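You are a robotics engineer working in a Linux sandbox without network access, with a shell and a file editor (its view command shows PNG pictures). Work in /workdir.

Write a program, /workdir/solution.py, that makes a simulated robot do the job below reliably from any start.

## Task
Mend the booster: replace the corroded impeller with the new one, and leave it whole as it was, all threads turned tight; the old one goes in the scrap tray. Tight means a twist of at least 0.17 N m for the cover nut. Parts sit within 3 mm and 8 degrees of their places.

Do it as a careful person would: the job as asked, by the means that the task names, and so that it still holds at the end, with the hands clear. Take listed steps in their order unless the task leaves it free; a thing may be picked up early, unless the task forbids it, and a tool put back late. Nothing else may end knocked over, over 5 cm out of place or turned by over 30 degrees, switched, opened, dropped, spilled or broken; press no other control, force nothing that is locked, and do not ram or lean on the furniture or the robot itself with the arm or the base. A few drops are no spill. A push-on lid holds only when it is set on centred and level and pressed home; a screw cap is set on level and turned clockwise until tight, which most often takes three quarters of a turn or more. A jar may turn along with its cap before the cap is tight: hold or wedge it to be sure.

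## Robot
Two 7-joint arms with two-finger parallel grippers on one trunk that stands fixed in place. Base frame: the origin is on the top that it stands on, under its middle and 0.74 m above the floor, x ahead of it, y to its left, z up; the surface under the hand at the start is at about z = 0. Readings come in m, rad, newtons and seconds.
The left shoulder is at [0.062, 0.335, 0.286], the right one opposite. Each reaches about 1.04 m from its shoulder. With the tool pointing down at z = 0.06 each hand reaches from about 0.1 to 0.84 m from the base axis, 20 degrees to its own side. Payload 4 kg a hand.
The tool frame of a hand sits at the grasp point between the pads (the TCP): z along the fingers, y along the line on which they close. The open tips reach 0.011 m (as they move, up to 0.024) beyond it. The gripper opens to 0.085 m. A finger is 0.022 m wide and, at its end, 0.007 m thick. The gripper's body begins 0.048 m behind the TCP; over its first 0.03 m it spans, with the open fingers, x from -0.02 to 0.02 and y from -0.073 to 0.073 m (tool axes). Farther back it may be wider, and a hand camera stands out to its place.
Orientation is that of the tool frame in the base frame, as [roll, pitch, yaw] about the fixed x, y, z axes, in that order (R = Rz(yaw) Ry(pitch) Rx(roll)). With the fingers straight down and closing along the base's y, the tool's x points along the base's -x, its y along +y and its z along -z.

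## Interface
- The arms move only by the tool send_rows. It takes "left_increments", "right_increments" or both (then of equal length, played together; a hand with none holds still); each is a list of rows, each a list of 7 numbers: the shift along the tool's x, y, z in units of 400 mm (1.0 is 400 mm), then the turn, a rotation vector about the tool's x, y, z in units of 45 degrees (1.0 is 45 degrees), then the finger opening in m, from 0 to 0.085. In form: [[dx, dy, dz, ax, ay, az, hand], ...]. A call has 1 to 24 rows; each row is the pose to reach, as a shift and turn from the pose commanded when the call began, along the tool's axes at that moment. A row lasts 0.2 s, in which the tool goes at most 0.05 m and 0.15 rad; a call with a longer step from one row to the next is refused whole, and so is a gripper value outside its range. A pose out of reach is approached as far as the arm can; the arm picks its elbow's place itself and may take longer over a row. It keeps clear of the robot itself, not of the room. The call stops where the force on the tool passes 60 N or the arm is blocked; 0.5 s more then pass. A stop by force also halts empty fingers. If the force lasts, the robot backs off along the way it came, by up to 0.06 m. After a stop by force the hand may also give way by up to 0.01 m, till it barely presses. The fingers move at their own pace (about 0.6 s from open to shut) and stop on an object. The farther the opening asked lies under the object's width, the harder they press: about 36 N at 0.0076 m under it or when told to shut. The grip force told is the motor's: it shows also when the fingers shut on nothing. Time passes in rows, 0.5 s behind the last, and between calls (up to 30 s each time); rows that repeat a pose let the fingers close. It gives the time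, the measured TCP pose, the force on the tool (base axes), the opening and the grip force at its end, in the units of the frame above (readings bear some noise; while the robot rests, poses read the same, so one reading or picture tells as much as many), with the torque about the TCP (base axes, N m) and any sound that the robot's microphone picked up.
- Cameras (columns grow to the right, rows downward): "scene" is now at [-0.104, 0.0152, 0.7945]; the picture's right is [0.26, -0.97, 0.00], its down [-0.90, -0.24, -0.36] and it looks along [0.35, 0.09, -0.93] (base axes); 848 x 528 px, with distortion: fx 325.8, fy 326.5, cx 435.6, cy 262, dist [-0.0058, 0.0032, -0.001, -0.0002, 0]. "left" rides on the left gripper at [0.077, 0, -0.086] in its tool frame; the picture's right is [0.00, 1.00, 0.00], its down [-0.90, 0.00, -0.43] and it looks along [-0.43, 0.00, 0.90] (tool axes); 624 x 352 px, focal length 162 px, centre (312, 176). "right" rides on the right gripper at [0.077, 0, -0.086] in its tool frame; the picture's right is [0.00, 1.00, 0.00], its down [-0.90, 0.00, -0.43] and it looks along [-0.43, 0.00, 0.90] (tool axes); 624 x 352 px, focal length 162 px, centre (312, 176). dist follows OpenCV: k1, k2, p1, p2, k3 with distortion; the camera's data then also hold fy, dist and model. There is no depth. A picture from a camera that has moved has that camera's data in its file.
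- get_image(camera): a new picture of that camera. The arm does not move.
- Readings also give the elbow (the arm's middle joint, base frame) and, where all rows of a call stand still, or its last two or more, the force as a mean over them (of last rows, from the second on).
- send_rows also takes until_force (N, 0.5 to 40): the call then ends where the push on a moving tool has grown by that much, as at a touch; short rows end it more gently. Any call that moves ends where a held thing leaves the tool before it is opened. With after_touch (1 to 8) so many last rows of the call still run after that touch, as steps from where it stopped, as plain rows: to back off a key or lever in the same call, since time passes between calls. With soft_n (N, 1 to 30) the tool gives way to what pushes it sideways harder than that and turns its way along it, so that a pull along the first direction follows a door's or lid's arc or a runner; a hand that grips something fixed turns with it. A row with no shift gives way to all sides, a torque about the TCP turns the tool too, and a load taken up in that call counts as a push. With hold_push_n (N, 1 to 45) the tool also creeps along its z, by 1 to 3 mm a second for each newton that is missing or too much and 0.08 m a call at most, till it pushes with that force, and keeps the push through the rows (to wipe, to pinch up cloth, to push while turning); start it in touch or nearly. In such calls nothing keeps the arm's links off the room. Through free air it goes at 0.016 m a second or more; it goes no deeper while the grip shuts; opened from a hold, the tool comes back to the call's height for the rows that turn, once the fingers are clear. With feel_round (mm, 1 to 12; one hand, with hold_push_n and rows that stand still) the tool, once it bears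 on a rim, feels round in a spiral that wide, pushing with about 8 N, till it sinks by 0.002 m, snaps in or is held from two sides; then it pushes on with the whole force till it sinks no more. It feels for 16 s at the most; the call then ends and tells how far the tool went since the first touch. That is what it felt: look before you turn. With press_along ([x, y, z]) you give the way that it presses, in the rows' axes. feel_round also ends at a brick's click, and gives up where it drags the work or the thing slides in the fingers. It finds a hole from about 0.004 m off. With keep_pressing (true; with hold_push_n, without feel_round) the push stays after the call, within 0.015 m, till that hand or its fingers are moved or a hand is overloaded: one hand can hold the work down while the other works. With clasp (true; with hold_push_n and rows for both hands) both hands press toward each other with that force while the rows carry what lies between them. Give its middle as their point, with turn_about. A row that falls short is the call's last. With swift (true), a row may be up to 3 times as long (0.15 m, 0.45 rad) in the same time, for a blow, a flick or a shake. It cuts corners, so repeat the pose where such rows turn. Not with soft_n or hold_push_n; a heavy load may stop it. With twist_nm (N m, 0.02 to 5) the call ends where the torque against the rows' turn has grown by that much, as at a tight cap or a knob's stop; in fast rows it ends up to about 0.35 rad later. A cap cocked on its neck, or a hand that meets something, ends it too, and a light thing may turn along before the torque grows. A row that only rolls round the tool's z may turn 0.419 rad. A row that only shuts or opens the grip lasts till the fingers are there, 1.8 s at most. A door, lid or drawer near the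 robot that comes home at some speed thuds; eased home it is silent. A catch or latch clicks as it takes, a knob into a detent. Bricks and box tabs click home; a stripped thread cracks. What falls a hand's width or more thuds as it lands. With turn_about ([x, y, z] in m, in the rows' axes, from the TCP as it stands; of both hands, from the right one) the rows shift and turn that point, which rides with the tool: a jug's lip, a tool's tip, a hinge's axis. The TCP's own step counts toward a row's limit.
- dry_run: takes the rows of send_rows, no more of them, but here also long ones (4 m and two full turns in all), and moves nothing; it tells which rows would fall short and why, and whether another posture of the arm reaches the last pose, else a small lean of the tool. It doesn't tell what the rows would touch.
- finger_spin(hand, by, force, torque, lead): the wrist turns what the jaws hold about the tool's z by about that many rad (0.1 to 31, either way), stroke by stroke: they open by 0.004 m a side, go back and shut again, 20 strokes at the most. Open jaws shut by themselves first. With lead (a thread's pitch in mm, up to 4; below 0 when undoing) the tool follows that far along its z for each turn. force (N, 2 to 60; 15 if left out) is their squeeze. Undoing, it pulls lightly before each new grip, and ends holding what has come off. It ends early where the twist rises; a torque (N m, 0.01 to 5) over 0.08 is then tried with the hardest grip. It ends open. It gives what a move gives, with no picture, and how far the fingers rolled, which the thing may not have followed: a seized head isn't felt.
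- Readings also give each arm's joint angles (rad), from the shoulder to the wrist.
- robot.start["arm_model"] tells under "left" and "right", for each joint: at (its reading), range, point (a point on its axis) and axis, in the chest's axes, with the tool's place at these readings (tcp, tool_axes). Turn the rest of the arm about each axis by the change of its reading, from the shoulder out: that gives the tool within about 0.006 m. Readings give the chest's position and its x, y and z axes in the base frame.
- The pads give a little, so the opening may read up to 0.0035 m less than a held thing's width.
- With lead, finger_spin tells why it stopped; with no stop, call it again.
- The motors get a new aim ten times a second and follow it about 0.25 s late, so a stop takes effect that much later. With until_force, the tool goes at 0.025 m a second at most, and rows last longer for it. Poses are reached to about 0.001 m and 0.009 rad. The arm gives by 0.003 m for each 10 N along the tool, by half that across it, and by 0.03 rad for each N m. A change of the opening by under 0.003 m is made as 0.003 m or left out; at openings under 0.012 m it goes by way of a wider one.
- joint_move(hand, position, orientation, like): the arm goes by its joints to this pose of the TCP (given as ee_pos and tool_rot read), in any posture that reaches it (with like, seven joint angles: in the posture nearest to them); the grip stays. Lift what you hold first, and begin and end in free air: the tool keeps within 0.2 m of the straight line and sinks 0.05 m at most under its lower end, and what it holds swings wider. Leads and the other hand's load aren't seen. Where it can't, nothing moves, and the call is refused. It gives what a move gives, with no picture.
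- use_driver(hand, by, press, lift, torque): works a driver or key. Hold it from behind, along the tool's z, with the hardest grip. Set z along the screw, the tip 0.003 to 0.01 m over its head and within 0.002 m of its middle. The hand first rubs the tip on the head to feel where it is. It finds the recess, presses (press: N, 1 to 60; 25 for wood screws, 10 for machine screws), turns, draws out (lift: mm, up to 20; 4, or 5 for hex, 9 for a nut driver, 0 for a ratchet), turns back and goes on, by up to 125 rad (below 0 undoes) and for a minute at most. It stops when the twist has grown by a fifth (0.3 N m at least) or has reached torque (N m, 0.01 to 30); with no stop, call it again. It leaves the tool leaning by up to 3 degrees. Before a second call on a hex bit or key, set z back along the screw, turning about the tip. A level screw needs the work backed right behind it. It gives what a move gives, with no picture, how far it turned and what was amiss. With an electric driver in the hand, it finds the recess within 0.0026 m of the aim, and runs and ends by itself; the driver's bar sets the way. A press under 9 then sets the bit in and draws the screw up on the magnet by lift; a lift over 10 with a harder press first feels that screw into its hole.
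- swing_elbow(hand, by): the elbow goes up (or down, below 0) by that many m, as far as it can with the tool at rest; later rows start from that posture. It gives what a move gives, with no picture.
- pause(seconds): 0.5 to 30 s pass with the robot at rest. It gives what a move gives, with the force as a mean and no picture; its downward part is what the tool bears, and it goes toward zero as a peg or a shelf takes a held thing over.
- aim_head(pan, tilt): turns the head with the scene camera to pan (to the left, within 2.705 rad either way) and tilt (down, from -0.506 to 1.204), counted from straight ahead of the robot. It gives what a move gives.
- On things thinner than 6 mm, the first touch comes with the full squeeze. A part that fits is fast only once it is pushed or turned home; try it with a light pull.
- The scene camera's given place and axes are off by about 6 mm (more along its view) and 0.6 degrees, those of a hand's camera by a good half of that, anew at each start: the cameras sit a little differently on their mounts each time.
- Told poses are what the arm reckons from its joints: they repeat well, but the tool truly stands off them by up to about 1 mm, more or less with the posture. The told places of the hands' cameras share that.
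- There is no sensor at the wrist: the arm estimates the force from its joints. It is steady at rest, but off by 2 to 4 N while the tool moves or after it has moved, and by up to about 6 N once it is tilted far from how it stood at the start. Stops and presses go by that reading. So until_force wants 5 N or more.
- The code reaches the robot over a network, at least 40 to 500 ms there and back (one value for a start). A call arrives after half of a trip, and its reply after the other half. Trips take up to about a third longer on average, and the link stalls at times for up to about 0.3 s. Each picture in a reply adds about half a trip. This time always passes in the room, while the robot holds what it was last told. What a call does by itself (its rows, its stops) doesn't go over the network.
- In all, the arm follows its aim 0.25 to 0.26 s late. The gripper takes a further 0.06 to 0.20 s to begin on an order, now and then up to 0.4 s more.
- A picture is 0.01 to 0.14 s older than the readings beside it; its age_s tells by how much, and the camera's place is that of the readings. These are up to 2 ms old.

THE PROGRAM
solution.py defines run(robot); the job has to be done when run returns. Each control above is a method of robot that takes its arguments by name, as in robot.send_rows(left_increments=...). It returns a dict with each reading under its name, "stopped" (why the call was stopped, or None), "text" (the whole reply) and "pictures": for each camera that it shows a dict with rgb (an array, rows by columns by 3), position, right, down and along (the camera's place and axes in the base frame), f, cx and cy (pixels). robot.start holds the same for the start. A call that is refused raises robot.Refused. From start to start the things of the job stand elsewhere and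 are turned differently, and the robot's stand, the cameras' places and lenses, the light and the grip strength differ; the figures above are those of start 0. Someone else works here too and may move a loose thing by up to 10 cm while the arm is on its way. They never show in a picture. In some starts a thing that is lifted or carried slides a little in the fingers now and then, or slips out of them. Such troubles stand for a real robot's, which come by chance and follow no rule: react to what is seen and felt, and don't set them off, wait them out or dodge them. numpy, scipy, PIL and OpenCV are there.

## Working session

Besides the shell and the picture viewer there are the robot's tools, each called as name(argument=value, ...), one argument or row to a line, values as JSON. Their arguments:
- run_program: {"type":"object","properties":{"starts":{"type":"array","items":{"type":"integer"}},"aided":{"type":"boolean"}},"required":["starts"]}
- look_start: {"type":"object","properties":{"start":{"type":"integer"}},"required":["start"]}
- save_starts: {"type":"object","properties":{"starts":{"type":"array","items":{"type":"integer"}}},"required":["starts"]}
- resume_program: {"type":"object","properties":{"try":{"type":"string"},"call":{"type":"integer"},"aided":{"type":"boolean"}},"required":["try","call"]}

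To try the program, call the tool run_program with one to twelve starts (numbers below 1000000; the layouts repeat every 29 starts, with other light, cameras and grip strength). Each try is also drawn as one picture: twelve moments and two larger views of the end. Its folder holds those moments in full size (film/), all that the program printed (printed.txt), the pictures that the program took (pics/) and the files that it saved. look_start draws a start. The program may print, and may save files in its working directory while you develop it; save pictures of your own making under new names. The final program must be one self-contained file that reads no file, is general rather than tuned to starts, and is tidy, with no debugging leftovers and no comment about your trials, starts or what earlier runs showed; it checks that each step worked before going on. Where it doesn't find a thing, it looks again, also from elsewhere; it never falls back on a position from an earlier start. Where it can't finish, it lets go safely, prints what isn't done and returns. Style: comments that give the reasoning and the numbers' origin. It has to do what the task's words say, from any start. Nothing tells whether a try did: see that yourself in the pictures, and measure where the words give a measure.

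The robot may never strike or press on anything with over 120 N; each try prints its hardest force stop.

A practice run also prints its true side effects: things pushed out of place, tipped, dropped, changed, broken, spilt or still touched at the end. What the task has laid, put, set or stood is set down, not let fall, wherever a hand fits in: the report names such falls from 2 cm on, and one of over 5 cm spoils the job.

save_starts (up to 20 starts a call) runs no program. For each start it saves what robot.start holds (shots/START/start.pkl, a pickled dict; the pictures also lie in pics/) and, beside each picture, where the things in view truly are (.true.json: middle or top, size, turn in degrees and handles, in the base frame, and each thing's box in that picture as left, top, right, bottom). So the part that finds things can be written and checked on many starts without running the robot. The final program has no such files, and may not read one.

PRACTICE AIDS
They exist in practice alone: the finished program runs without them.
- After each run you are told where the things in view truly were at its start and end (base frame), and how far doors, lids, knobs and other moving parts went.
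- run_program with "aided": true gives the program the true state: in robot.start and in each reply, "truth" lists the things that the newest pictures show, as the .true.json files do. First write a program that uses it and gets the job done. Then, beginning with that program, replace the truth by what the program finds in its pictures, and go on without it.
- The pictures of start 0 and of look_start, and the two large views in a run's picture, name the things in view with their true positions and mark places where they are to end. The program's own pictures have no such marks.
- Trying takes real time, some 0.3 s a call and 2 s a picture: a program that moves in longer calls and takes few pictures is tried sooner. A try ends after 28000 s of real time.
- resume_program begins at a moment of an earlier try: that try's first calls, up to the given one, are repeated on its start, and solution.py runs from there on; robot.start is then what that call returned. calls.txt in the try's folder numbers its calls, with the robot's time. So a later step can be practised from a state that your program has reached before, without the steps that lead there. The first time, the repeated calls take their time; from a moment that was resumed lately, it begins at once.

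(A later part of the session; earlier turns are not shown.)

```bash
cd /workdir; cat src/b_see.py
```

```text
# ---------------------------------------------------------------- seeing

class View:
    """One picture, with its camera's geometry and the colours that matter."""

    def __init__(self, picture, mount=np.zeros(6), opening=None):
        self.picture = picture
        self.focal = np.array([picture['f'], picture.get('fy', picture['f'])])
        self.middle = np.array([picture['cx'], picture['cy']]) - 0.5
        self.set_mount(mount)

        # Colours are told apart by the logarithms of channel ratios, which shadows leave
        # alone. Typical (red/green, green/blue): bench (0.2, 0.45), brass (0.25, 1.1),
        # pump (-0.55, -0.5), corroded impeller (-0.4, 0.2), tray (1.3, 0).
        rgb = picture['rgb'].astype(np.float32)
        red, green, blue = np.moveaxis(np.log(cv2.GaussianBlur(rgb, (0, 0), 0.6) + 3), 2, 0)
        self.warm, self.yellow = red - green, green - blue
        off_hue = np.maximum(abs(self.warm - 0.2) - 0.1, 0)
        self.colours = {
            'blue': ramp(blue - red, 0.25, 0.75) * ramp(-self.yellow, 0.05, 0.2),
            'brass': ramp(self.yellow - 1.5 * off_hue, 0.58, 0.82),
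            'green': ramp(-self.warm, 0.0, 0.15) * ramp(self.yellow, -0.05, 0.05),
            'red': ramp(self.warm - np.maximum(self.yellow, 0), 0.4, 0.7)}
        self.light = np.log(rgb.sum(axis=2) + 12)
        self.blue_light = np.log(np.maximum(rgb[..., 2] - rgb[..., 0], 0) + 15)

        # A hand's fingers fill its picture from row 200 down, but for the gap between
        # them, which is 0.135 m from the camera and ends at the palm in row 265.
        self.open = np.ones(rgb.shape[:2], np.float32)
        if opening is not None:
            self.open[200:] = 0
            gap, column = int(self.focal[0] * opening / 2 / 0.135), int(self.middle[0])
            self.open[200:265, column - gap:column + gap + 1] = 1

    def set_mount(self, mount):
        """Correct the told camera pose by a shift and a turn in the camera's own axes."""
        told = np.column_stack([self.picture[axis] for axis in ('right', 'down', 'along')])
        self.position = self.picture['position'] + told @ mount[:3]
        self.axes = told @ Rotation.from_rotvec(mount[3:]).as_matrix()

    def project(self, points):
        """Column and row of base-frame points; far outside for those behind the camera."""
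        local = (points - self.position) @ self.axes
        ahead = local[..., 2] > 0.02
        x, y = (local[..., k] / np.where(ahead, local[..., 2], 1) for k in (0, 1))
        k1, k2, p1, p2, k3 = self.picture.get('dist', np.zeros(5))
        r2 = np.minimum(x * x + y * y, 4)
        radial = 1 + r2 * (k1 + r2 * (k2 + r2 * k3))
        bent = np.stack([x * radial + 2 * p1 * x * y + p2 * (r2 + 2 * x * x),
                         y * radial + 2 * p2 * x * y + p1 * (r2 + 2 * y * y)], axis=-1)
        return np.where(ahead[..., None], bent * self.focal + self.middle, -99)

    def sample(self, image, points):
        pixels = self.project(points)
        return ndimage.map_coordinates(image, [pixels[..., 1], pixels[..., 0]], order=1)

    def behind(self, points, centre, radius, heights):
        """Which points a level disc round `centre` hides, at any of these heights."""
        hidden = np.zeros(points.shape[:-1], bool)
        for z in heights:
            share = (z - points[..., 2:]) / (self.position[2] - points[..., 2:])
            crossing = points + share * (self.position - points)
            hidden |= (apart(crossing, centre) < radius) & (share[..., 0] > 0)
        return hidden

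    def bare_bench(self, near):
        """Mask of the pixels that show bare wood, like that round the point `near`."""
        ring = np.concatenate([at_height(near, 0) + circle(r, 60) for r in (0.12, 0.16, 0.2)])
        warm, yellow = self.sample(self.warm, ring), self.sample(self.yellow, ring)
        woody = (abs(warm - 0.25) < 0.25) & (abs(yellow - 0.45) < 0.25)
        wood = (np.median(warm[woody]), np.median(yellow[woody])) if woody.any() else (0.2, 0.45)
        # Black things take on the room's warm light, so small dark patches are left out too.
        around = cv2.morphologyEx(self.light, cv2.MORPH_CLOSE, np.ones((21, 21), np.uint8))
        mask = ((abs(self.warm - wood[0]) < 0.13) & (abs(self.yellow - wood[1]) < 0.17)
                & (self.light > around - 0.4) & (self.light > np.log(70)))
        mask = cv2.medianBlur(mask.astype(np.uint8), 3)
        return cv2.erode(mask, np.ones((3, 3), np.uint8)) * self.open


def ring_mean(image, step, outer, inner=0.0):
    """Mean over a disc or a ring round each cell of a level grid."""
    cells = grid(np.zeros(3), step * np.ceil(outer / step), step)
    distance = apart(cells, np.zeros(3))
    kernel = ((distance >= inner) & (distance <= outer)).astype(np.float32)
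    return cv2.filter2D(image.astype(np.float32), -1, kernel / kernel.sum(),
                        borderType=cv2.BORDER_CONSTANT)


def climb(score, start, steps):
    """The nearby maximum of a score, and its value."""
    count = len(steps)
    best = optimize.minimize(
        lambda move: -score(start + move * steps), np.zeros(count), method='Nelder-Mead',
        options=dict(initial_simplex=np.vstack([np.zeros(count), np.eye(count)]), xatol=0.02))
    return start + best.x * steps, -best.fun


def rim_contrast(view, image, centres, inside, outside):
    """How much darker it is just inside a rim; the root favours rims dark all round."""
    centres = centres[..., None, :]
    drop = view.sample(image, centres + outside) - view.sample(image, centres + inside)
    return np.sqrt(np.maximum(drop, 0) + 0.01).mean(axis=-1) ** 2


def fit_hole(view, image, near, reach, radius):
    """Centre and contrast of a round hole in the level plane through `near`."""
    cells = grid(near, reach, 0.0005)
    rough = rim_contrast(view, image, cells, circle(radius - 0.0014), circle(radius + 0.0014))
    rims = circle(radius - 0.0008), circle(radius + 0.0008)
    xy, contrast = climb(lambda xy: rim_contrast(view, image, at_height(xy, near[2]), *rims),
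                         cells[peak(rough)][:2], np.full(2, 0.0004))
    return at_height(xy, near[2]), contrast


def fit_nut(view, near, reach):
    """Middle of a nut's top, no yaw, and how plainly its hole (radius 0.0033) shows."""
    top, contrast = fit_hole(view, view.light, near, reach, 0.0033)
    return top, 0.0, contrast


def fit_impeller(view, near, reach):
    """Middle and yaw of the square bore in a hub's top, and how plainly it shows."""
    cells, yaws = grid(near, reach, 0.0006), np.radians(np.arange(0, 90, 10))
    rough = np.array([rim_contrast(view, view.light, cells, square(BORE - 0.003, yaw),
                                   square(BORE + 0.003, yaw)) for yaw in yaws])
    best = peak(rough)
    bright = np.exp(view.light)     # a blurred edge is symmetric in light, not in its logarithm
    bright /= view.sample(bright, cells[best[1:]] + circle(0.008)).mean() + 1

    def score(fit):
        centre = at_height(fit, near[2])
        return np.mean(view.sample(bright, centre + square(BORE + 0.0018, fit[2]))
                       - view.sample(bright, centre + square(BORE - 0.0018, fit[2])))

    fit, _ = climb(score, np.append(cells[best[1:]][:2], yaws[best[0]]),
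                   np.array([0.0004, 0.0004, 0.06]))
    return at_height(fit, near[2]), fit[2], rough[best]


def fit_cover(view, near, reach):
    """Middle of the cover's top and its yaw, by its three holes, and how plainly they show."""
    knob = COVER.height - COVER.ledge
    cells, yaws = grid(near - UP * knob, reach, 0.001), np.radians(np.arange(0, 120, 1.5))
    wide = grid(near - UP * knob, reach + STUD_CIRCLE + 0.002, 0.001)
    holes = rim_contrast(view, view.blue_light, wide, circle(0.0021, 12), circle(0.0051, 12))
    rough = []
    for yaw in yaws:
        spots = (cells[..., None, :] + circle(STUD_CIRCLE, 3, yaw) - wide[0, 0]) / 0.001
        found = ndimage.map_coordinates(holes, [spots[..., 0], spots[..., 1]], order=1)
        rough.append(np.log(found + 0.01).sum(axis=-1))
    best = peak(np.array(rough))
    ears = circle(STUD_CIRCLE, 3, yaws[best[0]])
    fits = [fit_hole(view, view.blue_light, cells[best[1:]] + ear, 0.002, 0.0036) for ear in ears]
    found = np.array([centre for centre, _ in fits])
    centre = found.mean(axis=0)
    yaw = yaws[best[0]] + np.cross(ears, found - centre)[:, 2].mean() / STUD_CIRCLE ** 2
    # Holes that are not where a level cover has them mean that it is tilted.
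    misfit = apart(found, centre + circle(STUD_CIRCLE, 3, yaw)).max()
    contrast = min(contrast for _, contrast in fits) if misfit < 0.0012 else 0.0
    return centre + UP * knob, yaw, contrast


FITS = {NUT: fit_nut, COVER: fit_cover, NEW_IMPELLER: fit_impeller, OLD_IMPELLER: fit_impeller}
PLAIN = 0.3     # holes and bores give a contrast of 0.5 to 2, other spots under 0.2


def measure(view, part, reach):
    """The part as this close view shows it, or None unless it is plainly there, upright."""
    top, yaw, contrast = FITS[part.kind](view, part.top, reach)
    if contrast < PLAIN:
        return None
    return replace(part, centre=top - UP * part.kind.height / 2,
                   yaw=part.yaw + fold(yaw - part.yaw, part.kind.period))


def patch_scores(view, kind, cells, step, visible):
    """For each cell, how like a lone patch of this kind's colour and size it looks (0 to 1)."""
    colour = view.sample(view.colours[kind.colour], cells) * visible
    means = []
    for ring in ((kind.body,), (1.2 * kind.radius + 0.016, 1.2 * kind.radius + 0.006)):
        seen = ring_mean(visible, step, *ring)
        means.append(ring_mean(colour, step, *ring) / np.maximum(seen, 0.7))
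    return np.clip(means[0] - 1.5 * means[1], 0, 1)


def spot_pump(view, near, half):
    """Score, axis and first stud's bearing of the best blue disc with three brass nuts.

    The pump scores about 0.85; its pictures on the leaflet stay under 0.45.
    """
    step, yaws = 0.004, np.radians(np.arange(0, 120, 8))
    cells = grid(at_height(near, NUT_SEAT + 0.014), half, step)
    cover = ramp(ring_mean(view.sample(view.colours['blue'], cells), step, 0.038), 0.5, 0.9)
    brass = view.sample(view.colours['brass'], cells)
    nuts = np.sqrt(np.clip(ring_mean(brass, step, 0.011) - ring_mean(brass, step, 0.028, 0.02),
                           0, 1))
    scores = np.array([cover * np.mean([ndimage.shift(nuts, -stud[:2] / step, order=0)
                                        for stud in circle(STUD_CIRCLE, 3, yaw)], axis=0)
                       for yaw in yaws])
    best = peak(scores)
    return scores[best], at_height(cells[best[1:]], 0), yaws[best[0]]


def calibrate(views, axis, yaw):
    """The pump's axis and yaw and the camera's mount, from views of the nuts all round.

    An error of the mount turns with the hand and the pump does not, which parts the two;
    the studs' known circle gives the camera's height. Also returns the median misfit in px.
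    """
    def tops(fit):
        for view in views:
            view.set_mount(fit[3:])
        return at_height(fit, NUT_SEAT + NUT.height) + circle(STUD_CIRCLE, 3, fit[2])

    def misfits(fit, seen):
        points = tops(fit)
        pixels = np.array([view.project(points) for view in views])
        # Holes are found to about 0.4 px; the mount is off by about 4 mm and 0.006 rad.
        return np.concatenate([(pixels - seen).ravel() / 0.4, fit[3:6] / 0.004, fit[6:] / 0.006])

    fit = np.concatenate([axis[:2], [yaw], np.zeros(6)])
    for reach in (0.014, 0.003):
        points = tops(fit)
        seen = np.array([[view.project(fit_nut(view, point, reach)[0]) for point in points]
                         for view in views])
        fit = optimize.least_squares(misfits, fit, args=(seen,), loss='soft_l1', x_scale=0.001).x
    return at_height(fit, 0), fit[2], fit[3:], 0.4 * np.median(abs(misfits(fit, seen)[:-6]))
```

```bash
cd /workdir; cat src/c_arm.py
```

```text
# ---------------------------------------------------------------- moving

@dataclass(frozen=True)
class Hold:
    """How a part sits in the hand."""
    part: Part
    offset: np.ndarray  # of its centre from the TCP, in tool axes
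    yaw: float          # its yaw less the tool's heading
    lean: float         # the tool's lean at which it is upright

    def pose_for(self, centre, heading):
        pose = Pose(centre, heading, self.lean)
        return pose.moved(-pose.axes @ self.offset)

    def carried(self, pose):
        """The part as it should be with the tool at this pose."""
        return replace(self.part, centre=pose.point + pose.axes @ self.offset,
                       yaw=pose.heading + self.yaw)


class Arm:
    """One arm: its readings, its camera and its plain moves."""

    def __init__(self, robot, side):
        self.robot, self.side = robot, side
        self.sign = 1 if side == 'left' else -1
        self.shoulder = np.add(robot.start['arm_model'][side]['point'][1],
                               robot.start['chest position'])
        self.mount = np.zeros(6)
        self.hold = None
        self.read(robot.start)
        self.opening = min(self.width, WIDE)

    def read(self, reply):
        point = np.array(reply[self.side + '_ee_pos'])
        self.axes = Rotation.from_euler('xyz', reply[self.side + '_tool_rot']).as_matrix()
        # Joint 7 tells which way the wrist is wound: it is near zero at the neutral heading.
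        wound = self.neutral(point) - self.sign * reply[self.side + '_joint angles'][6]
        heading = wound + fold(np.arctan2(self.axes[0, 1], -self.axes[1, 1]) - wound)
        self.pose = Pose(point, heading, np.arctan2(self.axes[2, 0], -self.axes[2, 2]))
        self.width = reply[self.side + '_grip_width']
        self.force = np.array(reply[self.side + '_contact_force'])
        self.twist = reply[self.side + '_wrist_torque'][2]

    def neutral(self, point):
        """The heading straight away from the shoulder, which leaves the wrist unwound."""
        return np.arctan2(point[1] - self.shoulder[1], point[0] - self.shoulder[0])

    def unwound(self, heading, point, period=TURN):
        """The equivalent heading that is nearest to neutral at this point."""
        return self.neutral(point) + fold(heading - self.neutral(point), period)

    def winding(self, pose):
        return pose.heading - self.neutral(pose.point)

    def reaches(self, pose, spare=0.0):
        stretch = np.linalg.norm(pose.point - WRIST * pose.axes[:, 2] - self.shoulder)
        return REACH[0] + spare < stretch < REACH[1] - spare

    def look(self):
        picture = self.robot.get_image(camera=self.side)['pictures'][self.side]
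        return View(picture, self.mount, self.width)

    def row(self, shift=(0, 0, 0), turn=(0, 0, 0)):
        return [*np.divide(shift, 0.4), *np.divide(turn, TURN / 8), self.opening]

    def rows_to(self, poses):
        return [self.row(self.axes.T @ (pose.point - self.pose.point),
                         Rotation.from_matrix(self.axes.T @ pose.axes).as_rotvec())
                for pose in poses]

    def send(self, rows, **stops):
        """Play rows. Returns whether a stop ended them early."""
        reply = self.robot.send_rows(**{self.side + '_increments': rows}, **stops)
        self.read(reply)
        if self.hold and self.width < self.hold.part.kind.width - 0.005:
            lost, self.hold = self.hold, None
            lost.part.centre = lost.carried(self.pose).centre
            raise Dropped(lost.part)
        if 'out of reach' in reply['text']:
            raise Trouble('a pose was out of reach')
        return bool(reply['stopped'])

    def follow(self, poses):
        """Go through free air. Calls stay under half a turn, where a rotation vector flips."""
        for first in range(0, len(poses), 21):
            if self.send(self.rows_to(poses[first:first + 21])):
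                raise Trouble('the arm was stopped on its way')

    def can_follow(self, poses):
        """Ask the robot, which also knows its joint limits and its own body."""
        keys = poses[::-int(np.ceil(len(poses) / 20))][::-1]
        return 'fall short' not in self.robot.dry_run(
            **{self.side + '_increments': self.rows_to(keys)})['text']

    def line(self, start, goal):
        """Poses from start to goal, round the shoulder, as the arm cannot pass close to it."""
        ends = [np.array([apart(pose.point, self.shoulder), self.neutral(pose.point),
                          pose.point[2], pose.heading, pose.lean]) for pose in (start, goal)]
        out, swing, rise, turn, tip = ends[1] - ends[0]
        length = np.linalg.norm([out, swing * max(ends[0][0], ends[1][0]), rise])
        # A row may go 0.05 m and 0.15 rad; parts are carried at half that speed.
        count = max(length / (0.025 if self.hold else 0.045), np.hypot(turn, tip) / 0.135, 1)
        steps = np.linspace(ends[0], ends[1], int(np.ceil(count)) + 1)[1:]
        return [Pose(at_height(self.shoulder + radius * toward(bearing), z), heading, lean)
                for radius, bearing, z, heading, lean in steps]

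    def settle(self, pose):
        """Go to a pose close by, then take out the millimetre that a move may leave."""
        for _ in range(4):
            self.follow(self.line(self.pose, pose))
            if (np.linalg.norm(self.pose.point - pose.point) < 0.0003
                    and np.linalg.norm(self.axes - pose.axes) < 0.008):
                return

    def shift_up(self, rise, step=0.02, **stops):
        """Go straight up or down from the pose last commanded, which holds in contact too."""
        count = min(24, int(np.ceil(abs(rise) / step)))
        shifts = np.linspace(0, rise, count + 1)[1:]
        return self.send([self.row(self.axes[2] * shift) for shift in shifts], **stops)

    def touch_down(self, lowest, force=7):
        """Sink till the hand meets something, to `lowest` at most. Returns whether it did."""
        return self.shift_up(lowest - self.pose.point[2], 0.004, until_force=force)

    def set_fingers(self, opening):
        self.opening = min(max(opening, 0.0), WIDE)
        self.send([self.row()])

    def roll(self, angle, opening, pitch=0.0, **stops):
        """Set the fingers, then roll clockwise as seen from above, along a thread if given."""
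        self.opening = opening
        angles = np.linspace(0, angle, int(np.ceil(abs(angle) / 0.41)) + 1)
        return self.send([self.row(UP * pitch * a / TURN, UP * a) for a in angles], **stops)


def hand_shape(opening):
    """Balls (x, y, z, radius in tool axes) that wrap the hand; the first 8 are the fingers."""
    half = opening / 2
    balls = [(x, side * (half + 0.004), z, 0.006)
             for x in (-0.006, 0.006) for side in (-1, 1) for z in (0.018, 0.0)]
    for side in (-1, 1):
        balls += [(0, side * (half + 0.014), -0.035, 0.018),    # finger links
                  (0, side * (0.04 + half / 3), -0.07, 0.02),   # knuckles
                  (0.062, side * 0.03, -0.155, 0.024)]          # housing on the wrist
    balls += [(0.08, 0, -0.097, 0.024), (-0.04, 0, -0.1, 0.022)]    # camera, box opposite
    balls += [(0, 0, -0.07, 0.025), (0, 0, -WRIST, 0.055)]
    balls += [(0, 0, -z, 0.04) for z in np.arange(0.115, 0.28, 0.025)]
    return np.array(balls)


class Bench:
    """What stands in the hand's way: the pump, the robot, the loose parts and all else."""

    CELL = 0.01
    LAYERS = 30     # nothing on the bench is higher than the leaflets

    def __init__(self, axis, pipes, shoulders, parts):
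        self.axis, self.parts = axis, parts
        self.cells = grid(axis, 0.6, self.CELL)
        ahead, across = toward(pipes), toward(pipes + TURN / 4)
        # Upright cylinders (centre, radius, top), measured in side views.
        self.pump = [(axis, 0.053, NUT_SEAT), (axis, 0.017, COVER_SEAT + COVER.height)]
        self.pump += [(axis + stud, 0.0125, NUT_SEAT + NUT.height)
                      for stud in circle(STUD_CIRCLE, 3, pipes + TURN / 2)]
        for side in (-1, 1):
            self.pump += [(axis + 0.065 * ahead + side * 0.025 * across, 0.02, 0.15),   # pipes
                          (axis - 0.062 * ahead + side * 0.017 * across, 0.023, 0.11)]  # box
        # The arms' feet; the head post's foot, the plate on it and its pole, which leans back.
        self.body = [(shoulder, 0.05, 0.35) for shoulder in shoulders]
        self.body += [(np.zeros(3), 0.05, 0.07)]
        self.body += [(x * toward(0), 0.032, 0.105) for x in np.arange(-0.11, 0.06, 0.04)]
        self.body += [(-0.16 * z * toward(0), 0.03, z + 0.15) for z in np.arange(0.05, 0.7, 0.15)]

    def carve(self, views):
        """Map the rest: space through which some view sees bare wood is empty."""
        levels = (np.arange(self.LAYERS) + 0.5) * self.CELL
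        voxels = self.cells[:, :, None] + levels[:, None] * UP
        empty = np.zeros(voxels.shape[:3], bool)
        for view in views:
            empty |= view.sample(view.bare_bench(self.axis), voxels) > 0.9
        # Things stand on the bench, so a column ends at its first empty voxel.
        heights = ndimage.grey_closing(np.cumprod(~empty, axis=2).sum(axis=2), 3) * self.CELL
        for part in self.lying():
            own = apart(self.cells, part.centre) < part.kind.radius + 0.02
            heights[own & (heights < 0.15)] = 0
        self.floor_gap = ndimage.distance_transform_edt(heights == 0) * self.CELL
        # The cylinders fit the pump and the robot more closely than their outlines do.
        heights[apart(self.cells, self.axis) < 0.115] = 0
        for centre, radius, _ in self.body:
            heights[apart(self.cells, centre) < radius + 0.03] = 0
        levels = (np.arange(self.LAYERS + 10) + 0.5) * self.CELL
        self.gap = (ndimage.distance_transform_edt(levels > heights[..., None]) - 0.5) * self.CELL

    def lying(self, but=()):
        """The loose things that lie on the bench."""
        return [part for part in self.parts
                if part not in but and part.centre is not None and part.base < 0.05]

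    def room_round(self, but):
        """For each cell, the distance along the bench to whatever is nearest."""
        return np.min([self.floor_gap - self.CELL / 2]
                      + [apart(self.cells, part.centre) - part.kind.radius
                         for part in self.lying(but)], axis=0)

    def clearance(self, poses, opening, hold=None, but=(), pump=True):
        """For each pose, the least gap between the hand, with its load, and anything else."""
        balls = hand_shape(opening)
        hand = slice(8, len(balls))
        if hold:
            kind, but = hold.part.kind, (*but, hold.part)
            rim = circle(kind.radius, 12) - UP * kind.height / 2
            rim = hold.offset + rim @ Pose(UP, 0.0, hold.lean).axes
            balls = np.vstack([balls, np.column_stack([rim, np.zeros(len(rim))])])
        points = np.array([pose.point + balls[:, :3] @ pose.axes.T for pose in poses])
        index = (points - self.cells[0, 0] - UP * self.CELL / 2) / self.CELL
        gaps = ndimage.map_coordinates(self.gap, np.moveaxis(index, 2, 0), order=1, mode='nearest')
        gaps[:, hand] = np.minimum(gaps[:, hand], points[:, hand, 2])
        loose = [(part.centre, part.kind.radius, part.top[2]) for part in self.lying(but)]
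        for centre, radius, top in self.body + loose + (self.pump if pump else []):
            out, over = apart(points, centre) - radius, points[..., 2] - top
            outside = np.hypot(np.maximum(out, 0), np.maximum(over, 0))
            gaps = np.minimum(gaps, outside + np.minimum(np.maximum(out, over), 0))
        return (gaps - balls[:, 3]).min(axis=1)
```

```bash
cd /workdir; cat src/d_job.py
```

```text
# ---------------------------------------------------------------- the job

def grasp_pose(part, heading, lean=0.0):
    """Where the tool takes a part; leaning, it goes higher to keep the tips off the ledge."""
    kind, pose = part.kind, Pose(part.centre, heading, lean)
    tips = 0.0053 * np.cos(lean) + 0.011 * abs(np.sin(lean))
    spot = at_height(part.centre, part.base + max(kind.hold, kind.ledge + 0.0025 + tips))
    return replace(pose, point=spot - PAD_SPOT * pose.axes[:, 2])


class Job:
    """The steps of the job. Each starts with an empty hand and may be tried again."""

    def __init__(self, robot):
        self.robot = robot
        self.arms = [Arm(robot, side) for side in ('left', 'right')]
        self.arm = self.bench = None
        self.nuts = [Part(f'{which} nut', NUT) for which in ('first', 'second', 'third')]
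        self.cover = Part('cover', COVER)
        self.old = Part('corroded impeller', OLD_IMPELLER)
        self.new = Part('new impeller', NEW_IMPELLER)
        self.tray = Part('scrap tray', TRAY)
        self.parts = [*self.nuts, self.cover, self.old, self.new, self.tray]
        self.seats = {}     # for each part of the pump, a copy as it sits in its place
        self.misses = []    # spots that looked like a missing part and were none

    # -------- finding the pump and getting to know the bench

    def stand_by(self, arm):
        """Park an arm high and out on its own side."""
        point = arm.shoulder + (0.33, arm.sign * 0.1, 0.14)
        high = arm.pose.at_height(point[2])
        arm.follow(arm.line(arm.pose, high) + arm.line(high, Pose(point, arm.neutral(point))))

    def views_of_room(self):
        """The start's pictures, then more from the head and the hands for as long as asked."""
        for picture in self.robot.start['pictures'].values():
            yield View(picture)
        for arm in self.arms:
            self.stand_by(arm)
        for pan in (0.0, 0.9, -0.9):
            self.robot.aim_head(pan=pan, tilt=1.1)
            yield View(self.robot.get_image(camera='scene')['pictures']['scene'])
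        for arm in self.arms:
            for bearing in (1.0, 0.2, -0.6):
                point = at_height(arm.shoulder + 0.42 * toward(arm.sign * bearing), 0.42)
                arm.follow(arm.line(arm.pose, Pose(point, arm.neutral(point))))
                yield arm.look()
            self.stand_by(arm)

    def find_pump(self):
        """Find the pump, give it to the nearer arm, and see it again from straight above."""
        for view in self.views_of_room():
            score, axis, _ = spot_pump(view, 0.3 * toward(0), 0.9)
            if score < 0.6:
                continue
            self.arm, idle = sorted(self.arms, key=lambda arm: apart(arm.shoulder, axis))
            self.stand_by(idle)
            arm = self.arm
            heading = arm.neutral(axis) + np.clip(arm.winding(arm.pose), -TWIST, TWIST)
            arm.follow(arm.line(arm.pose, Pose(at_height(axis, OVERVIEW), heading)))
            view = arm.look()
            score, axis, yaw = spot_pump(view, axis, 0.08)
            if score > 0.6:
                return view, axis, yaw
        raise Trouble('the pump is nowhere in sight')

    def survey(self):
        """Measure the pump, calibrate the hand camera, map the bench, find the loose things."""
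        overview, axis, yaw = self.find_pump()
        arm, views = self.arm, []
        for winding in np.linspace(1, -1, 4) * np.copysign(TWIST, arm.winding(arm.pose)):
            # At this height the fingertips pass 15 mm over the cover's knob.
            arm.follow(arm.line(arm.pose, Pose(at_height(axis, 0.22), arm.neutral(axis) + winding)))
            views.append(arm.look())
        arm.follow(arm.line(arm.pose, arm.pose.at_height(OVERVIEW)))
        self.axis, yaw, arm.mount, misfit = calibrate(views, axis, yaw)
        if misfit > 0.5:
            raise Trouble('the nuts could not be measured')
        overview.set_mount(arm.mount)

        def blue_toward(bearing):
            ends = [at_height(self.axis, 0.14) + 0.072 * toward(bearing + s) for s in (-0.35, 0.35)]
            return sum(view.sample(view.colours['blue'], np.array(ends)).sum() for view in views)

        # The pipes point away from one of the studs.
        self.pipes = max(yaw + TURN / 2 + np.arange(3) * TURN / 3, key=blue_toward)
        self.bench = Bench(self.axis, self.pipes, [a.shoulder for a in self.arms], self.parts)
        # The cover's first ear is the one opposite the camera at the most natural heading.
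        yaw = arm.unwound(yaw + TURN / 2, self.axis, TURN / 3) + TURN / 2
        for nut, stud in zip(self.nuts, circle(STUD_CIRCLE, 3, yaw)):
            self.note_seat(nut, self.axis + stud, NUT_SEAT, 0.0)
        self.note_seat(self.cover, self.axis, COVER_SEAT, yaw)
        self.note_seat(self.old, self.axis, IMPELLER_SEAT, self.pipes)

        self.views = [overview, *views]
        for pose in self.lookouts(self.axis, 0.17):
            arm.follow(arm.line(arm.pose, pose))
            self.views.append(arm.look())
        for part in (self.tray, self.new):
            part.centre = self.best_spot(part, self.views)
        self.bench.carve(self.views)
        for part in (self.tray, self.new):
            if part.centre is None:
                self.search(part)

    def note_seat(self, part, point, base, yaw):
        part.centre, part.yaw = at_height(point, base + part.kind.height / 2), yaw
        self.seats[part] = replace(part)

    def seated(self, part):
        return part in self.seats and np.array_equal(part.centre, self.seats[part].centre)

    def lookouts(self, centre, radius):
        """High poses round a point that the arm reaches well clear of the head's post."""
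        points = at_height(centre, OVERVIEW) + circle(radius, 6 if radius else 1)
        poses = [Pose(point, self.arm.neutral(point)) for point in points]
        poses = [pose for pose in poses if self.arm.reaches(pose, 0.01) and pose.point[0] > 0.1
                 and apart(pose.point, self.arm.shoulder) > 0.12]
        return sorted(poses, key=lambda pose: pose.heading)

    # -------- finding loose parts

    def patches(self, view, part, cells, step):
        """Where on the bench this view may show the part, other known things left out."""
        visible = view.sample(view.open, cells)
        visible[view.behind(cells, self.axis, 0.068, (0.03, 0.08, 0.13, 0.176))] = 0
        for other in self.bench.lying([part]):
            if other.kind.colour == part.kind.colour:
                visible[apart(cells, other.centre) < other.kind.radius + 0.004] = 0
        return patch_scores(view, part.kind, cells, step, visible)

    def best_spot(self, part, views):
        """The spot on which two views agree best; printed pictures shift from view to view."""
        step = 0.004
        cells = grid(at_height(self.axis, part.kind.height / 2), 0.6, step)
        scores = np.sort([self.patches(view, part, cells, step) for view in views], axis=0)[-2]
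        for miss in self.misses:
            scores[apart(cells, miss) < 0.02] = 0
        return cells[peak(scores)] if scores.max() > 0.45 else None

    def search(self, part):
        """Look for a part from above, round where it was last, then ever farther out."""
        last = self.axis if part.centre is None else part.centre
        part.centre, views = None, []
        for pose in (self.lookouts(last, 0) + self.lookouts(last, 0.1)
                     + self.lookouts(self.axis, 0.2) + self.lookouts(self.axis, 0.35)):
            self.travel(pose, WIDE)
            views.append(self.arm.look())
            if len(views) > 1:
                part.centre = self.best_spot(part, views)
            if part.centre is not None:
                self.views += views
                self.bench.carve(self.views)
                return
        raise Trouble(f'the {part.name} is nowhere in sight')

    def spot_again(self, part, view):
        """Update a part's place from one close view. Somebody may have moved it by 0.1 m."""
        step = 0.002
        cells = grid(part.centre, 0.13 + 1.2 * part.kind.radius, step)
        scores = self.patches(view, part, cells, step)
        best = peak(scores - apart(cells, part.centre))
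        if scores[best] < 0.45:
            return False
        # The score is flat on top, so take the middle of its plateau.
        plateau = (scores > 0.9 * scores[best]) & (apart(cells, cells[best]) < part.kind.body)
        part.centre = cells[plateau].mean(axis=0)
        return True

    # -------- carrying

    def route(self, goal, opening):
        """Up, across and down, no higher than it takes to pass 2 cm clear of everything."""
        arm, start = self.arm, self.arm.pose
        lowest = max(start.point[2], goal.point[2])
        for z in np.arange(lowest, max(lowest, OVERVIEW) + 0.05, 0.02):
            over_start, over_goal = start.at_height(z), goal.at_height(z)
            across = arm.line(over_start, over_goal)
            if (all(arm.reaches(pose) for pose in across)
                    and self.bench.clearance(across, opening, arm.hold).min() > 0.02):
                break
        # The arm cuts corners unless it dwells at them.
        return (arm.line(start, over_start) + [over_start] + across + [over_goal]
                + arm.line(over_goal, goal))

    def travel(self, goal, opening=None):
        if opening is not None:
            self.arm.opening = opening
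        self.arm.follow(self.route(goal, self.arm.opening))

    def choose(self, poses, costs, opening, but=()):
        """The cheapest of these poses, counting tight room as a cost, that the arm can take."""
        arm = self.arm
        usable = [k for k, pose in enumerate(poses)
                  if arm.reaches(pose) and abs(arm.winding(pose)) <= TWIST]
        gaps = self.bench.clearance([poses[k] for k in usable], opening, but=but) if usable else []
        ranked = sorted((costs[k] - min(gap, 0.025), k)
                        for k, gap in zip(usable, gaps) if gap > 0.002)
        for _, k in ranked[:25]:
            above = poses[k].moved(UP * HOVER)
            if arm.can_follow(self.route(above, opening) + arm.line(above, poses[k])):
                return poses[k]
        return None

    def plan_grasp(self, part):
        """Upright if the arm can; near its own foot it reaches the bench only leaning."""
        arm, poses, costs = self.arm, [], []
        if part.kind is COVER:
            # With one ear opposite the camera all three holes show past the fingers.
            headings = [arm.unwound(part.yaw + TURN / 2 + k * TURN / 3, part.centre)
                        for k in range(3)]
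        else:
            headings = arm.neutral(part.centre) + np.linspace(-2.25, 2.25, 19)
        for lean in (0.0, 0.2, -0.2, 0.35, -0.35, 0.5, -0.5, 0.65, -0.65):
            for k, heading in enumerate(headings):
                poses.append(grasp_pose(part, heading, lean))
                costs.append(0.002 * abs(arm.winding(poses[-1])) + 0.02 * abs(lean)
                             + 0.012 * (lean != 0) + 0.015 * (part.kind is COVER and k > 0)
                             + 0.01 * (not arm.reaches(poses[-1], 0.012)))
        grasp = self.choose(poses, costs, part.kind.loose + 0.01, but=[part])
        if grasp is None:
            raise Trouble(f'the hand cannot get at the {part.name}')
        return grasp

    def pick(self, part):
        """Take a part from the bench, looking at it again from just above."""
        arm = self.arm
        for _ in range(6):
            if part.centre is None:
                self.search(part)
            grasp, planned = self.plan_grasp(part), replace(part)
            self.travel(grasp.moved(UP * HOVER), part.kind.loose + 0.01)
            view = arm.look()
            if not self.spot_again(part, view):
                self.misses.append(part.centre)
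                self.search(part)
                continue
            seen = measure(view, part, 0.008)
            if seen:
                part.centre, part.yaw = seen.centre, seen.yaw
            turned = part.yaw - planned.yaw if part.kind is COVER else 0.0
            if apart(part.centre, planned.centre) > 0.012 or abs(turned) > 0.15:
                continue
            if not seen and grasp.lean == 0:
                raise Trouble(f'the {part.name} does not lie upright')
            self.misses.clear()
            return self.grip(part, grasp.heading + turned, grasp.lean)
        raise Trouble(f'the {part.name} was not where it had been seen')

    def grip(self, part, heading, lean=0.0):
        """Come down on a part, shut the fingers, and note how it sits in them."""
        arm, grasp = self.arm, grasp_pose(part, heading, lean)
        arm.settle(grasp.moved(UP * 0.03))
        if arm.touch_down(grasp.point[2], force=10):
            raise Trouble(f'the fingers met something above the {part.name}')
        arm.set_fingers(part.kind.firm)
        if abs(arm.width - part.kind.width) > 0.003:
            raise Trouble(f'the fingers did not close on the {part.name}')
        # The pads have centred it on the closing line; the picture tells the rest.
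        across = arm.axes[:, 1]
        expected = replace(part, centre=part.centre
                           - across * (across @ (part.centre - arm.pose.point)))
        seen = measure(arm.look(), expected, 0.003) if lean == 0 else None
        self.take(part, seen or expected, lean)

    def take(self, part, seen, lean=0.0):
        pose = self.arm.pose
        self.arm.hold = Hold(part, self.arm.axes.T @ (seen.centre - pose.point),
                             seen.yaw - pose.heading, lean)

    def check_hold(self):
        """A part that has slid in the fingers is mostly tilted too, and has to be regripped."""
        expected = self.arm.hold.carried(self.arm.pose)
        seen = measure(self.arm.look(), expected, 0.004)
        if (not seen or apart(seen.centre, expected.centre) > 0.0008
                or expected.kind is not NUT and abs(seen.yaw - expected.yaw) > 0.05):
            raise Trouble(f'the {expected.name} slid in the fingers')

    def release(self):
        """Let go of a part that rests on something, and rise clear of it."""
        arm, hold = self.arm, self.arm.hold
        now, arm.hold = hold.carried(arm.pose), None
        hold.part.centre, hold.part.yaw = now.centre, now.yaw
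        arm.set_fingers(hold.part.kind.loose)
        arm.shift_up(HOVER)

    def set_down(self, pose):
        """Lower the part to this pose by touch and let go, unless it meets something early."""
        arm = self.arm
        self.travel(pose.moved(UP * 0.04))
        touched = arm.touch_down(pose.point[2] - 0.008, force=6)
        # A part that has slid hangs up to some 8 mm lower than it is thought to.
        if touched and arm.pose.point[2] < pose.point[2] + 0.012:
            self.release()
            return True
        arm.shift_up(0.04)
        return False

    def put_aside(self):
        """Set the part in the hand on bare bench near the pump, with room to take it again."""
        arm, bench, hold = self.arm, self.bench, self.arm.hold
        part, taken = hold.part, []
        for _ in range(4):
            room = bench.room_round([part]) - part.kind.radius
            cost = 0.05 * apart(bench.cells, self.axis) - 0.5 * np.minimum(room, 0.04)
            for spot in taken:
                room[apart(bench.cells, spot) < 0.06] = 0
            spots = [(cost[i, j], at_height(bench.cells[i, j], part.kind.height / 2))
                     for i, j in np.argwhere(room > 0.01)]
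            spots = [(cost, spot) for cost, spot in sorted(spots, key=lambda entry: entry[0])
                     if spot[0] > 0.08 and 0.285 < apart(spot, arm.shoulder) < 0.62][:200]
            poses = [hold.pose_for(spot, arm.neutral(spot) + winding)
                     for _, spot in spots for winding in np.linspace(-2, 2, 5)]
            costs = [cost + 0.002 * abs(winding - arm.winding(arm.pose) / 2)
                     for cost, _ in spots for winding in np.linspace(-2, 2, 5)]
            pose = self.choose(poses, costs, part.kind.loose + 0.01, but=[part])
            if pose is None:
                break
            if self.set_down(pose):
                part.centre = at_height(part.centre, part.kind.height / 2)
                return
            taken.append(pose.point)
        raise Trouble(f'there is no room to put the {part.name} down')

    def bring(self, part, heading=None):
        """Carry a part from the bench to just above its seat, turned to fit it."""
        arm, seat = self.arm, self.seats[part]
        self.pick(part)
        if arm.hold.lean != 0:
            self.put_aside()
            self.pick(part)
        if heading is None:
            # The cover goes back the way round that it was, if the wrist allows.
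            heading = arm.unwound(seat.yaw - arm.hold.yaw, self.axis)
            if part is not self.cover or abs(heading - arm.neutral(self.axis)) > 1.8:
                heading = arm.unwound(heading, self.axis, part.kind.period)
        self.travel(arm.hold.pose_for(seat.centre + UP * 0.05, heading))
        self.check_hold()
        return heading

    # -------- the nuts

    def stroke(self, nut):
        """The widest range of headings through which the hand can turn this nut."""
        seat = self.seats[nut]
        headings = self.arm.neutral(seat.centre) + np.linspace(-2.25, 2.25, 46)
        gaps = self.bench.clearance([grasp_pose(seat, heading) for heading in headings],
                                    NUT.loose, pump=False)
        runs, count = ndimage.label(gaps > 0.008)
        if count == 0:
            raise Trouble(f'there is no room to turn the {nut.name}')
        free = headings[runs == np.argmax(np.bincount(runs)[1:]) + 1]
        return free[0], free[-1]

    def comes_free(self):
        """Pull 4 mm: a loose nut comes along, one on its thread holds the hand back by half."""
        arm, before = self.arm, self.arm.pose.point[2]
        arm.shift_up(0.004)
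        if arm.pose.point[2] - before > 0.003:
            return True
        arm.shift_up(-0.004)
        return False

    def unscrew(self, nut):
        """Turn a nut off its stud and put it aside."""
        if not self.seated(nut):
            return
        arm, (first, last) = self.arm, self.stroke(nut)
        grasp = grasp_pose(nut, first)
        self.travel(grasp.moved(UP * 0.035), NUT.loose)
        arm.settle(grasp.moved(UP * 0.02))
        if arm.touch_down(grasp.point[2], force=10):
            raise Trouble(f'the fingers met something above the {nut.name}')
        arm.settle(grasp)
        # Equal strokes, such that the thread ends well within the last one.
        total = (THREAD_TURNS + 0.35) * TURN
        count = int(np.ceil(total / (last - first)))
        for done in range(1, 2 * count):
            arm.roll(-total / count, NUT.firm, PITCH)
            if abs(arm.width - NUT.width) > 0.003:
                raise Trouble(f'the fingers did not close on the {nut.name}')
            if done >= count and self.comes_free():
                self.take(nut, replace(nut, centre=nut.centre + arm.pose.point - grasp.point))
                return self.put_aside()
            arm.roll(total / count, NUT.loose)
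        raise Trouble(f'the {nut.name} does not come off')

    def start_nut(self, nut, first, last):
        """Stand a nut on its stud and turn it till the thread holds it."""
        arm, seat = self.arm, self.seats[nut]
        self.bring(nut, last)
        start = seat.centre + UP * THREAD_TURNS * PITCH
        for shift in [np.zeros(3), *circle(0.002, 3)]:
            pose = arm.hold.pose_for(start + shift, last)
            arm.settle(pose.moved(UP * 0.008))
            if not arm.touch_down(pose.point[2] - 0.004, force=6):
                continue
            arm.shift_up(-0.0015)   # presses with about 5 N
            arm.roll(last - first, NUT.firm, PITCH)
            arm.shift_up(0.0015)
            if not self.comes_free():
                arm.hold, nut.centre = None, seat.centre
                return
            arm.shift_up(0.008)
        raise Trouble(f'the {nut.name} does not take the thread')

    def is_tight(self):
        """Twist the nut a little and open the fingers, to see what twist the wrist sheds.

        The arm gives by 0.03 rad for each N m, which is a second measure beside the noisy
        reading. How much the pads pass on depends on how they meet the nut's twelve lobes,
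        so the steps cover more than one lobe. The job asks for 0.17 N m.
        """
        arm = self.arm
        for _ in range(9):
            arm.roll(0.07, NUT.firm, PITCH)
            twist, heading = arm.twist, arm.pose.heading
            arm.set_fingers(NUT.loose)
            if min(twist - arm.twist, (heading - arm.pose.heading) / 0.03) > 0.22:
                return True
        return False

    def screw_on(self, nut):
        """Start a nut, run it down stroke by stroke, and prove that it is tight."""
        arm, seat, (first, last) = self.arm, self.seats[nut], self.stroke(nut)
        if self.seated(nut):
            turns = THREAD_TURNS
            self.travel(grasp_pose(seat, last).moved(UP * 0.035), NUT.loose)
        else:
            self.start_nut(nut, first, last)
            turns = (last - first) / TURN

        def regrip_at(heading):
            arm.roll(arm.pose.heading - heading, NUT.loose)
            rise = max(THREAD_TURNS - turns, 0) * PITCH
            arm.settle(grasp_pose(seat, heading).moved(UP * rise))

        while turns < 2 * THREAD_TURNS:
            regrip_at(last)
            # The reading scatters by some 0.15 N m, so a lower stop would end free strokes.
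            stopped = arm.roll(last - first, NUT.firm, PITCH, twist_nm=0.35)
            turns += (last - arm.pose.heading) / TURN
            if stopped or turns > THREAD_TURNS:
                regrip_at((first + last) / 2 + 0.3)
                if self.is_tight():
                    arm.shift_up(0.035)
                    return
        raise Trouble(f'the {nut.name} does not get tight')

    # -------- the cover and the impellers

    def lift_cover(self):
        if self.seated(self.cover):
            heading = self.arm.unwound(self.cover.yaw + TURN / 2, self.axis)
            self.travel(grasp_pose(self.cover, heading).moved(UP * 0.035), COVER.loose)
            self.grip(self.cover, heading)
            self.arm.shift_up(0.03, step=0.005)
            self.put_aside()

    def look_at_tray(self):
        """The tray is loose too, so see it again before anything goes into it."""
        for _ in range(3):
            point, before = at_height(self.tray.centre, 0.22), self.tray.centre
            poses = [Pose(point - 0.03 * toward(heading), heading)
                     for heading in self.arm.neutral(point) + np.linspace(-2, 2, 9)]
            pose = self.choose(poses, [0.002 * abs(self.arm.winding(p)) for p in poses],
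                               self.arm.opening)
            if pose is None:
                break
            self.travel(pose)
            if not self.spot_again(self.tray, self.arm.look()):
                self.tray.centre = None
                raise Trouble('the scrap tray is not where it was')
            if apart(self.tray.centre, before) < 0.03:
                return
        raise Trouble('the scrap tray cannot be seen from above')

    def scrap_old(self):
        """Draw the corroded impeller off the shaft and lay it in the tray."""
        arm, old = self.arm, self.old
        if self.tray.centre is None:
            self.search(self.tray)
        if self.seated(old):
            heading = arm.unwound(old.yaw, self.axis, TURN / 4)
            self.travel(grasp_pose(old, heading).moved(UP * 0.035), old.kind.loose)
            seen = measure(arm.look(), old, 0.003)
            if not seen:
                raise Trouble('the corroded impeller is not to be seen in the pump')
            # Its bore shows how the shaft stands. Square to the pump is the finer measure.
            yaw = old.yaw if abs(seen.yaw - old.yaw) < 0.06 else seen.yaw
            self.seats[self.new] = replace(self.new, centre=old.centre, yaw=yaw)
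            self.grip(old, heading)
            arm.shift_up(0.03, step=0.005)
        else:
            self.pick(old)
        self.look_at_tray()
        spot = at_height(self.tray.centre, TRAY_FLOOR + old.kind.height / 2)
        poses = [arm.hold.pose_for(spot, arm.neutral(spot) + winding)
                 for winding in np.linspace(-2.2, 2.2, 15)]
        pose = self.choose(poses, [0.002 * abs(arm.winding(p)) for p in poses], old.kind.loose,
                           but=[old, self.tray])
        if pose is None or not self.set_down(pose):
            raise Trouble('the corroded impeller could not be laid in the tray')

    def fit(self, part):
        """Lower the new impeller onto the shaft, or the cover onto the studs.

        Both go in from about 1.2 mm and 2 degrees off. If they miss they stop 12 mm or
        more too high, and the hand tries a little turned or to one side.
        """
        arm, seat = self.arm, self.seats[part]
        heading = self.bring(part)
        twist = 0.03 if part is self.cover else 0.06
        tries = [(np.zeros(3), turn) for turn in (0, twist, -twist)]
        tries += [(shift, 0) for shift in circle(0.0015, 6)]
        for shift, turn in tries:
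            pose = arm.hold.pose_for(seat.centre + shift, heading + turn)
            arm.settle(pose.moved(UP * 0.021))
            arm.touch_down(pose.point[2] - 0.004, force=8)
            if arm.pose.point[2] < pose.point[2] + 0.003:
                self.release()
                part.centre = seat.centre
                return
            arm.shift_up(0.006)
            self.check_hold()
        raise Trouble(f'the {part.name} does not go home')

    # -------- the whole

    def back_off(self):
        """After a mishap: get the hand free and empty, without letting anything fall."""
        arm = self.arm
        if arm is None or self.bench is None:
            return
        if arm.hold:
            self.put_aside()
        else:
            arm.set_fingers(max(arm.opening, arm.width + 0.012))
            arm.shift_up(HOVER)

    def steps(self):
        yield 'find the pump, the new impeller and the tray', self.survey
        for nut in self.nuts:
            yield f'take the {nut.name} off', lambda nut=nut: self.unscrew(nut)
        yield 'take the cover off', self.lift_cover
        yield 'lay the corroded impeller in the tray', self.scrap_old
        for part in (self.new, self.cover):
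            yield f'fit the {part.name}', lambda part=part: self.fit(part)
        for nut in self.nuts:
            yield f'screw the {nut.name} tight', lambda nut=nut: self.screw_on(nut)

    def attempt(self, step):
        """Try a step till it works. Returns None, or the last trouble if it never does."""
        trouble = None
        for _ in range(7):
            try:
                if trouble:
                    self.back_off()
                if isinstance(trouble, Dropped):
                    self.search(trouble.part)
                return step()
            except (Trouble, self.robot.Refused) as error:
                trouble = error
        return trouble


def run(robot):
    job = Job(robot)
    steps = list(job.steps())
    for number, (_, step) in enumerate(steps):
        trouble = job.attempt(step)
        if trouble:
            print(f'Stopped, as {trouble}. Not done:', '; '.join(n for n, _ in steps[number:]))
            job.attempt(job.back_off)
            break
    else:
        print('The booster is mended.')
    if job.arm:
        job.attempt(lambda: job.stand_by(job.arm))
```

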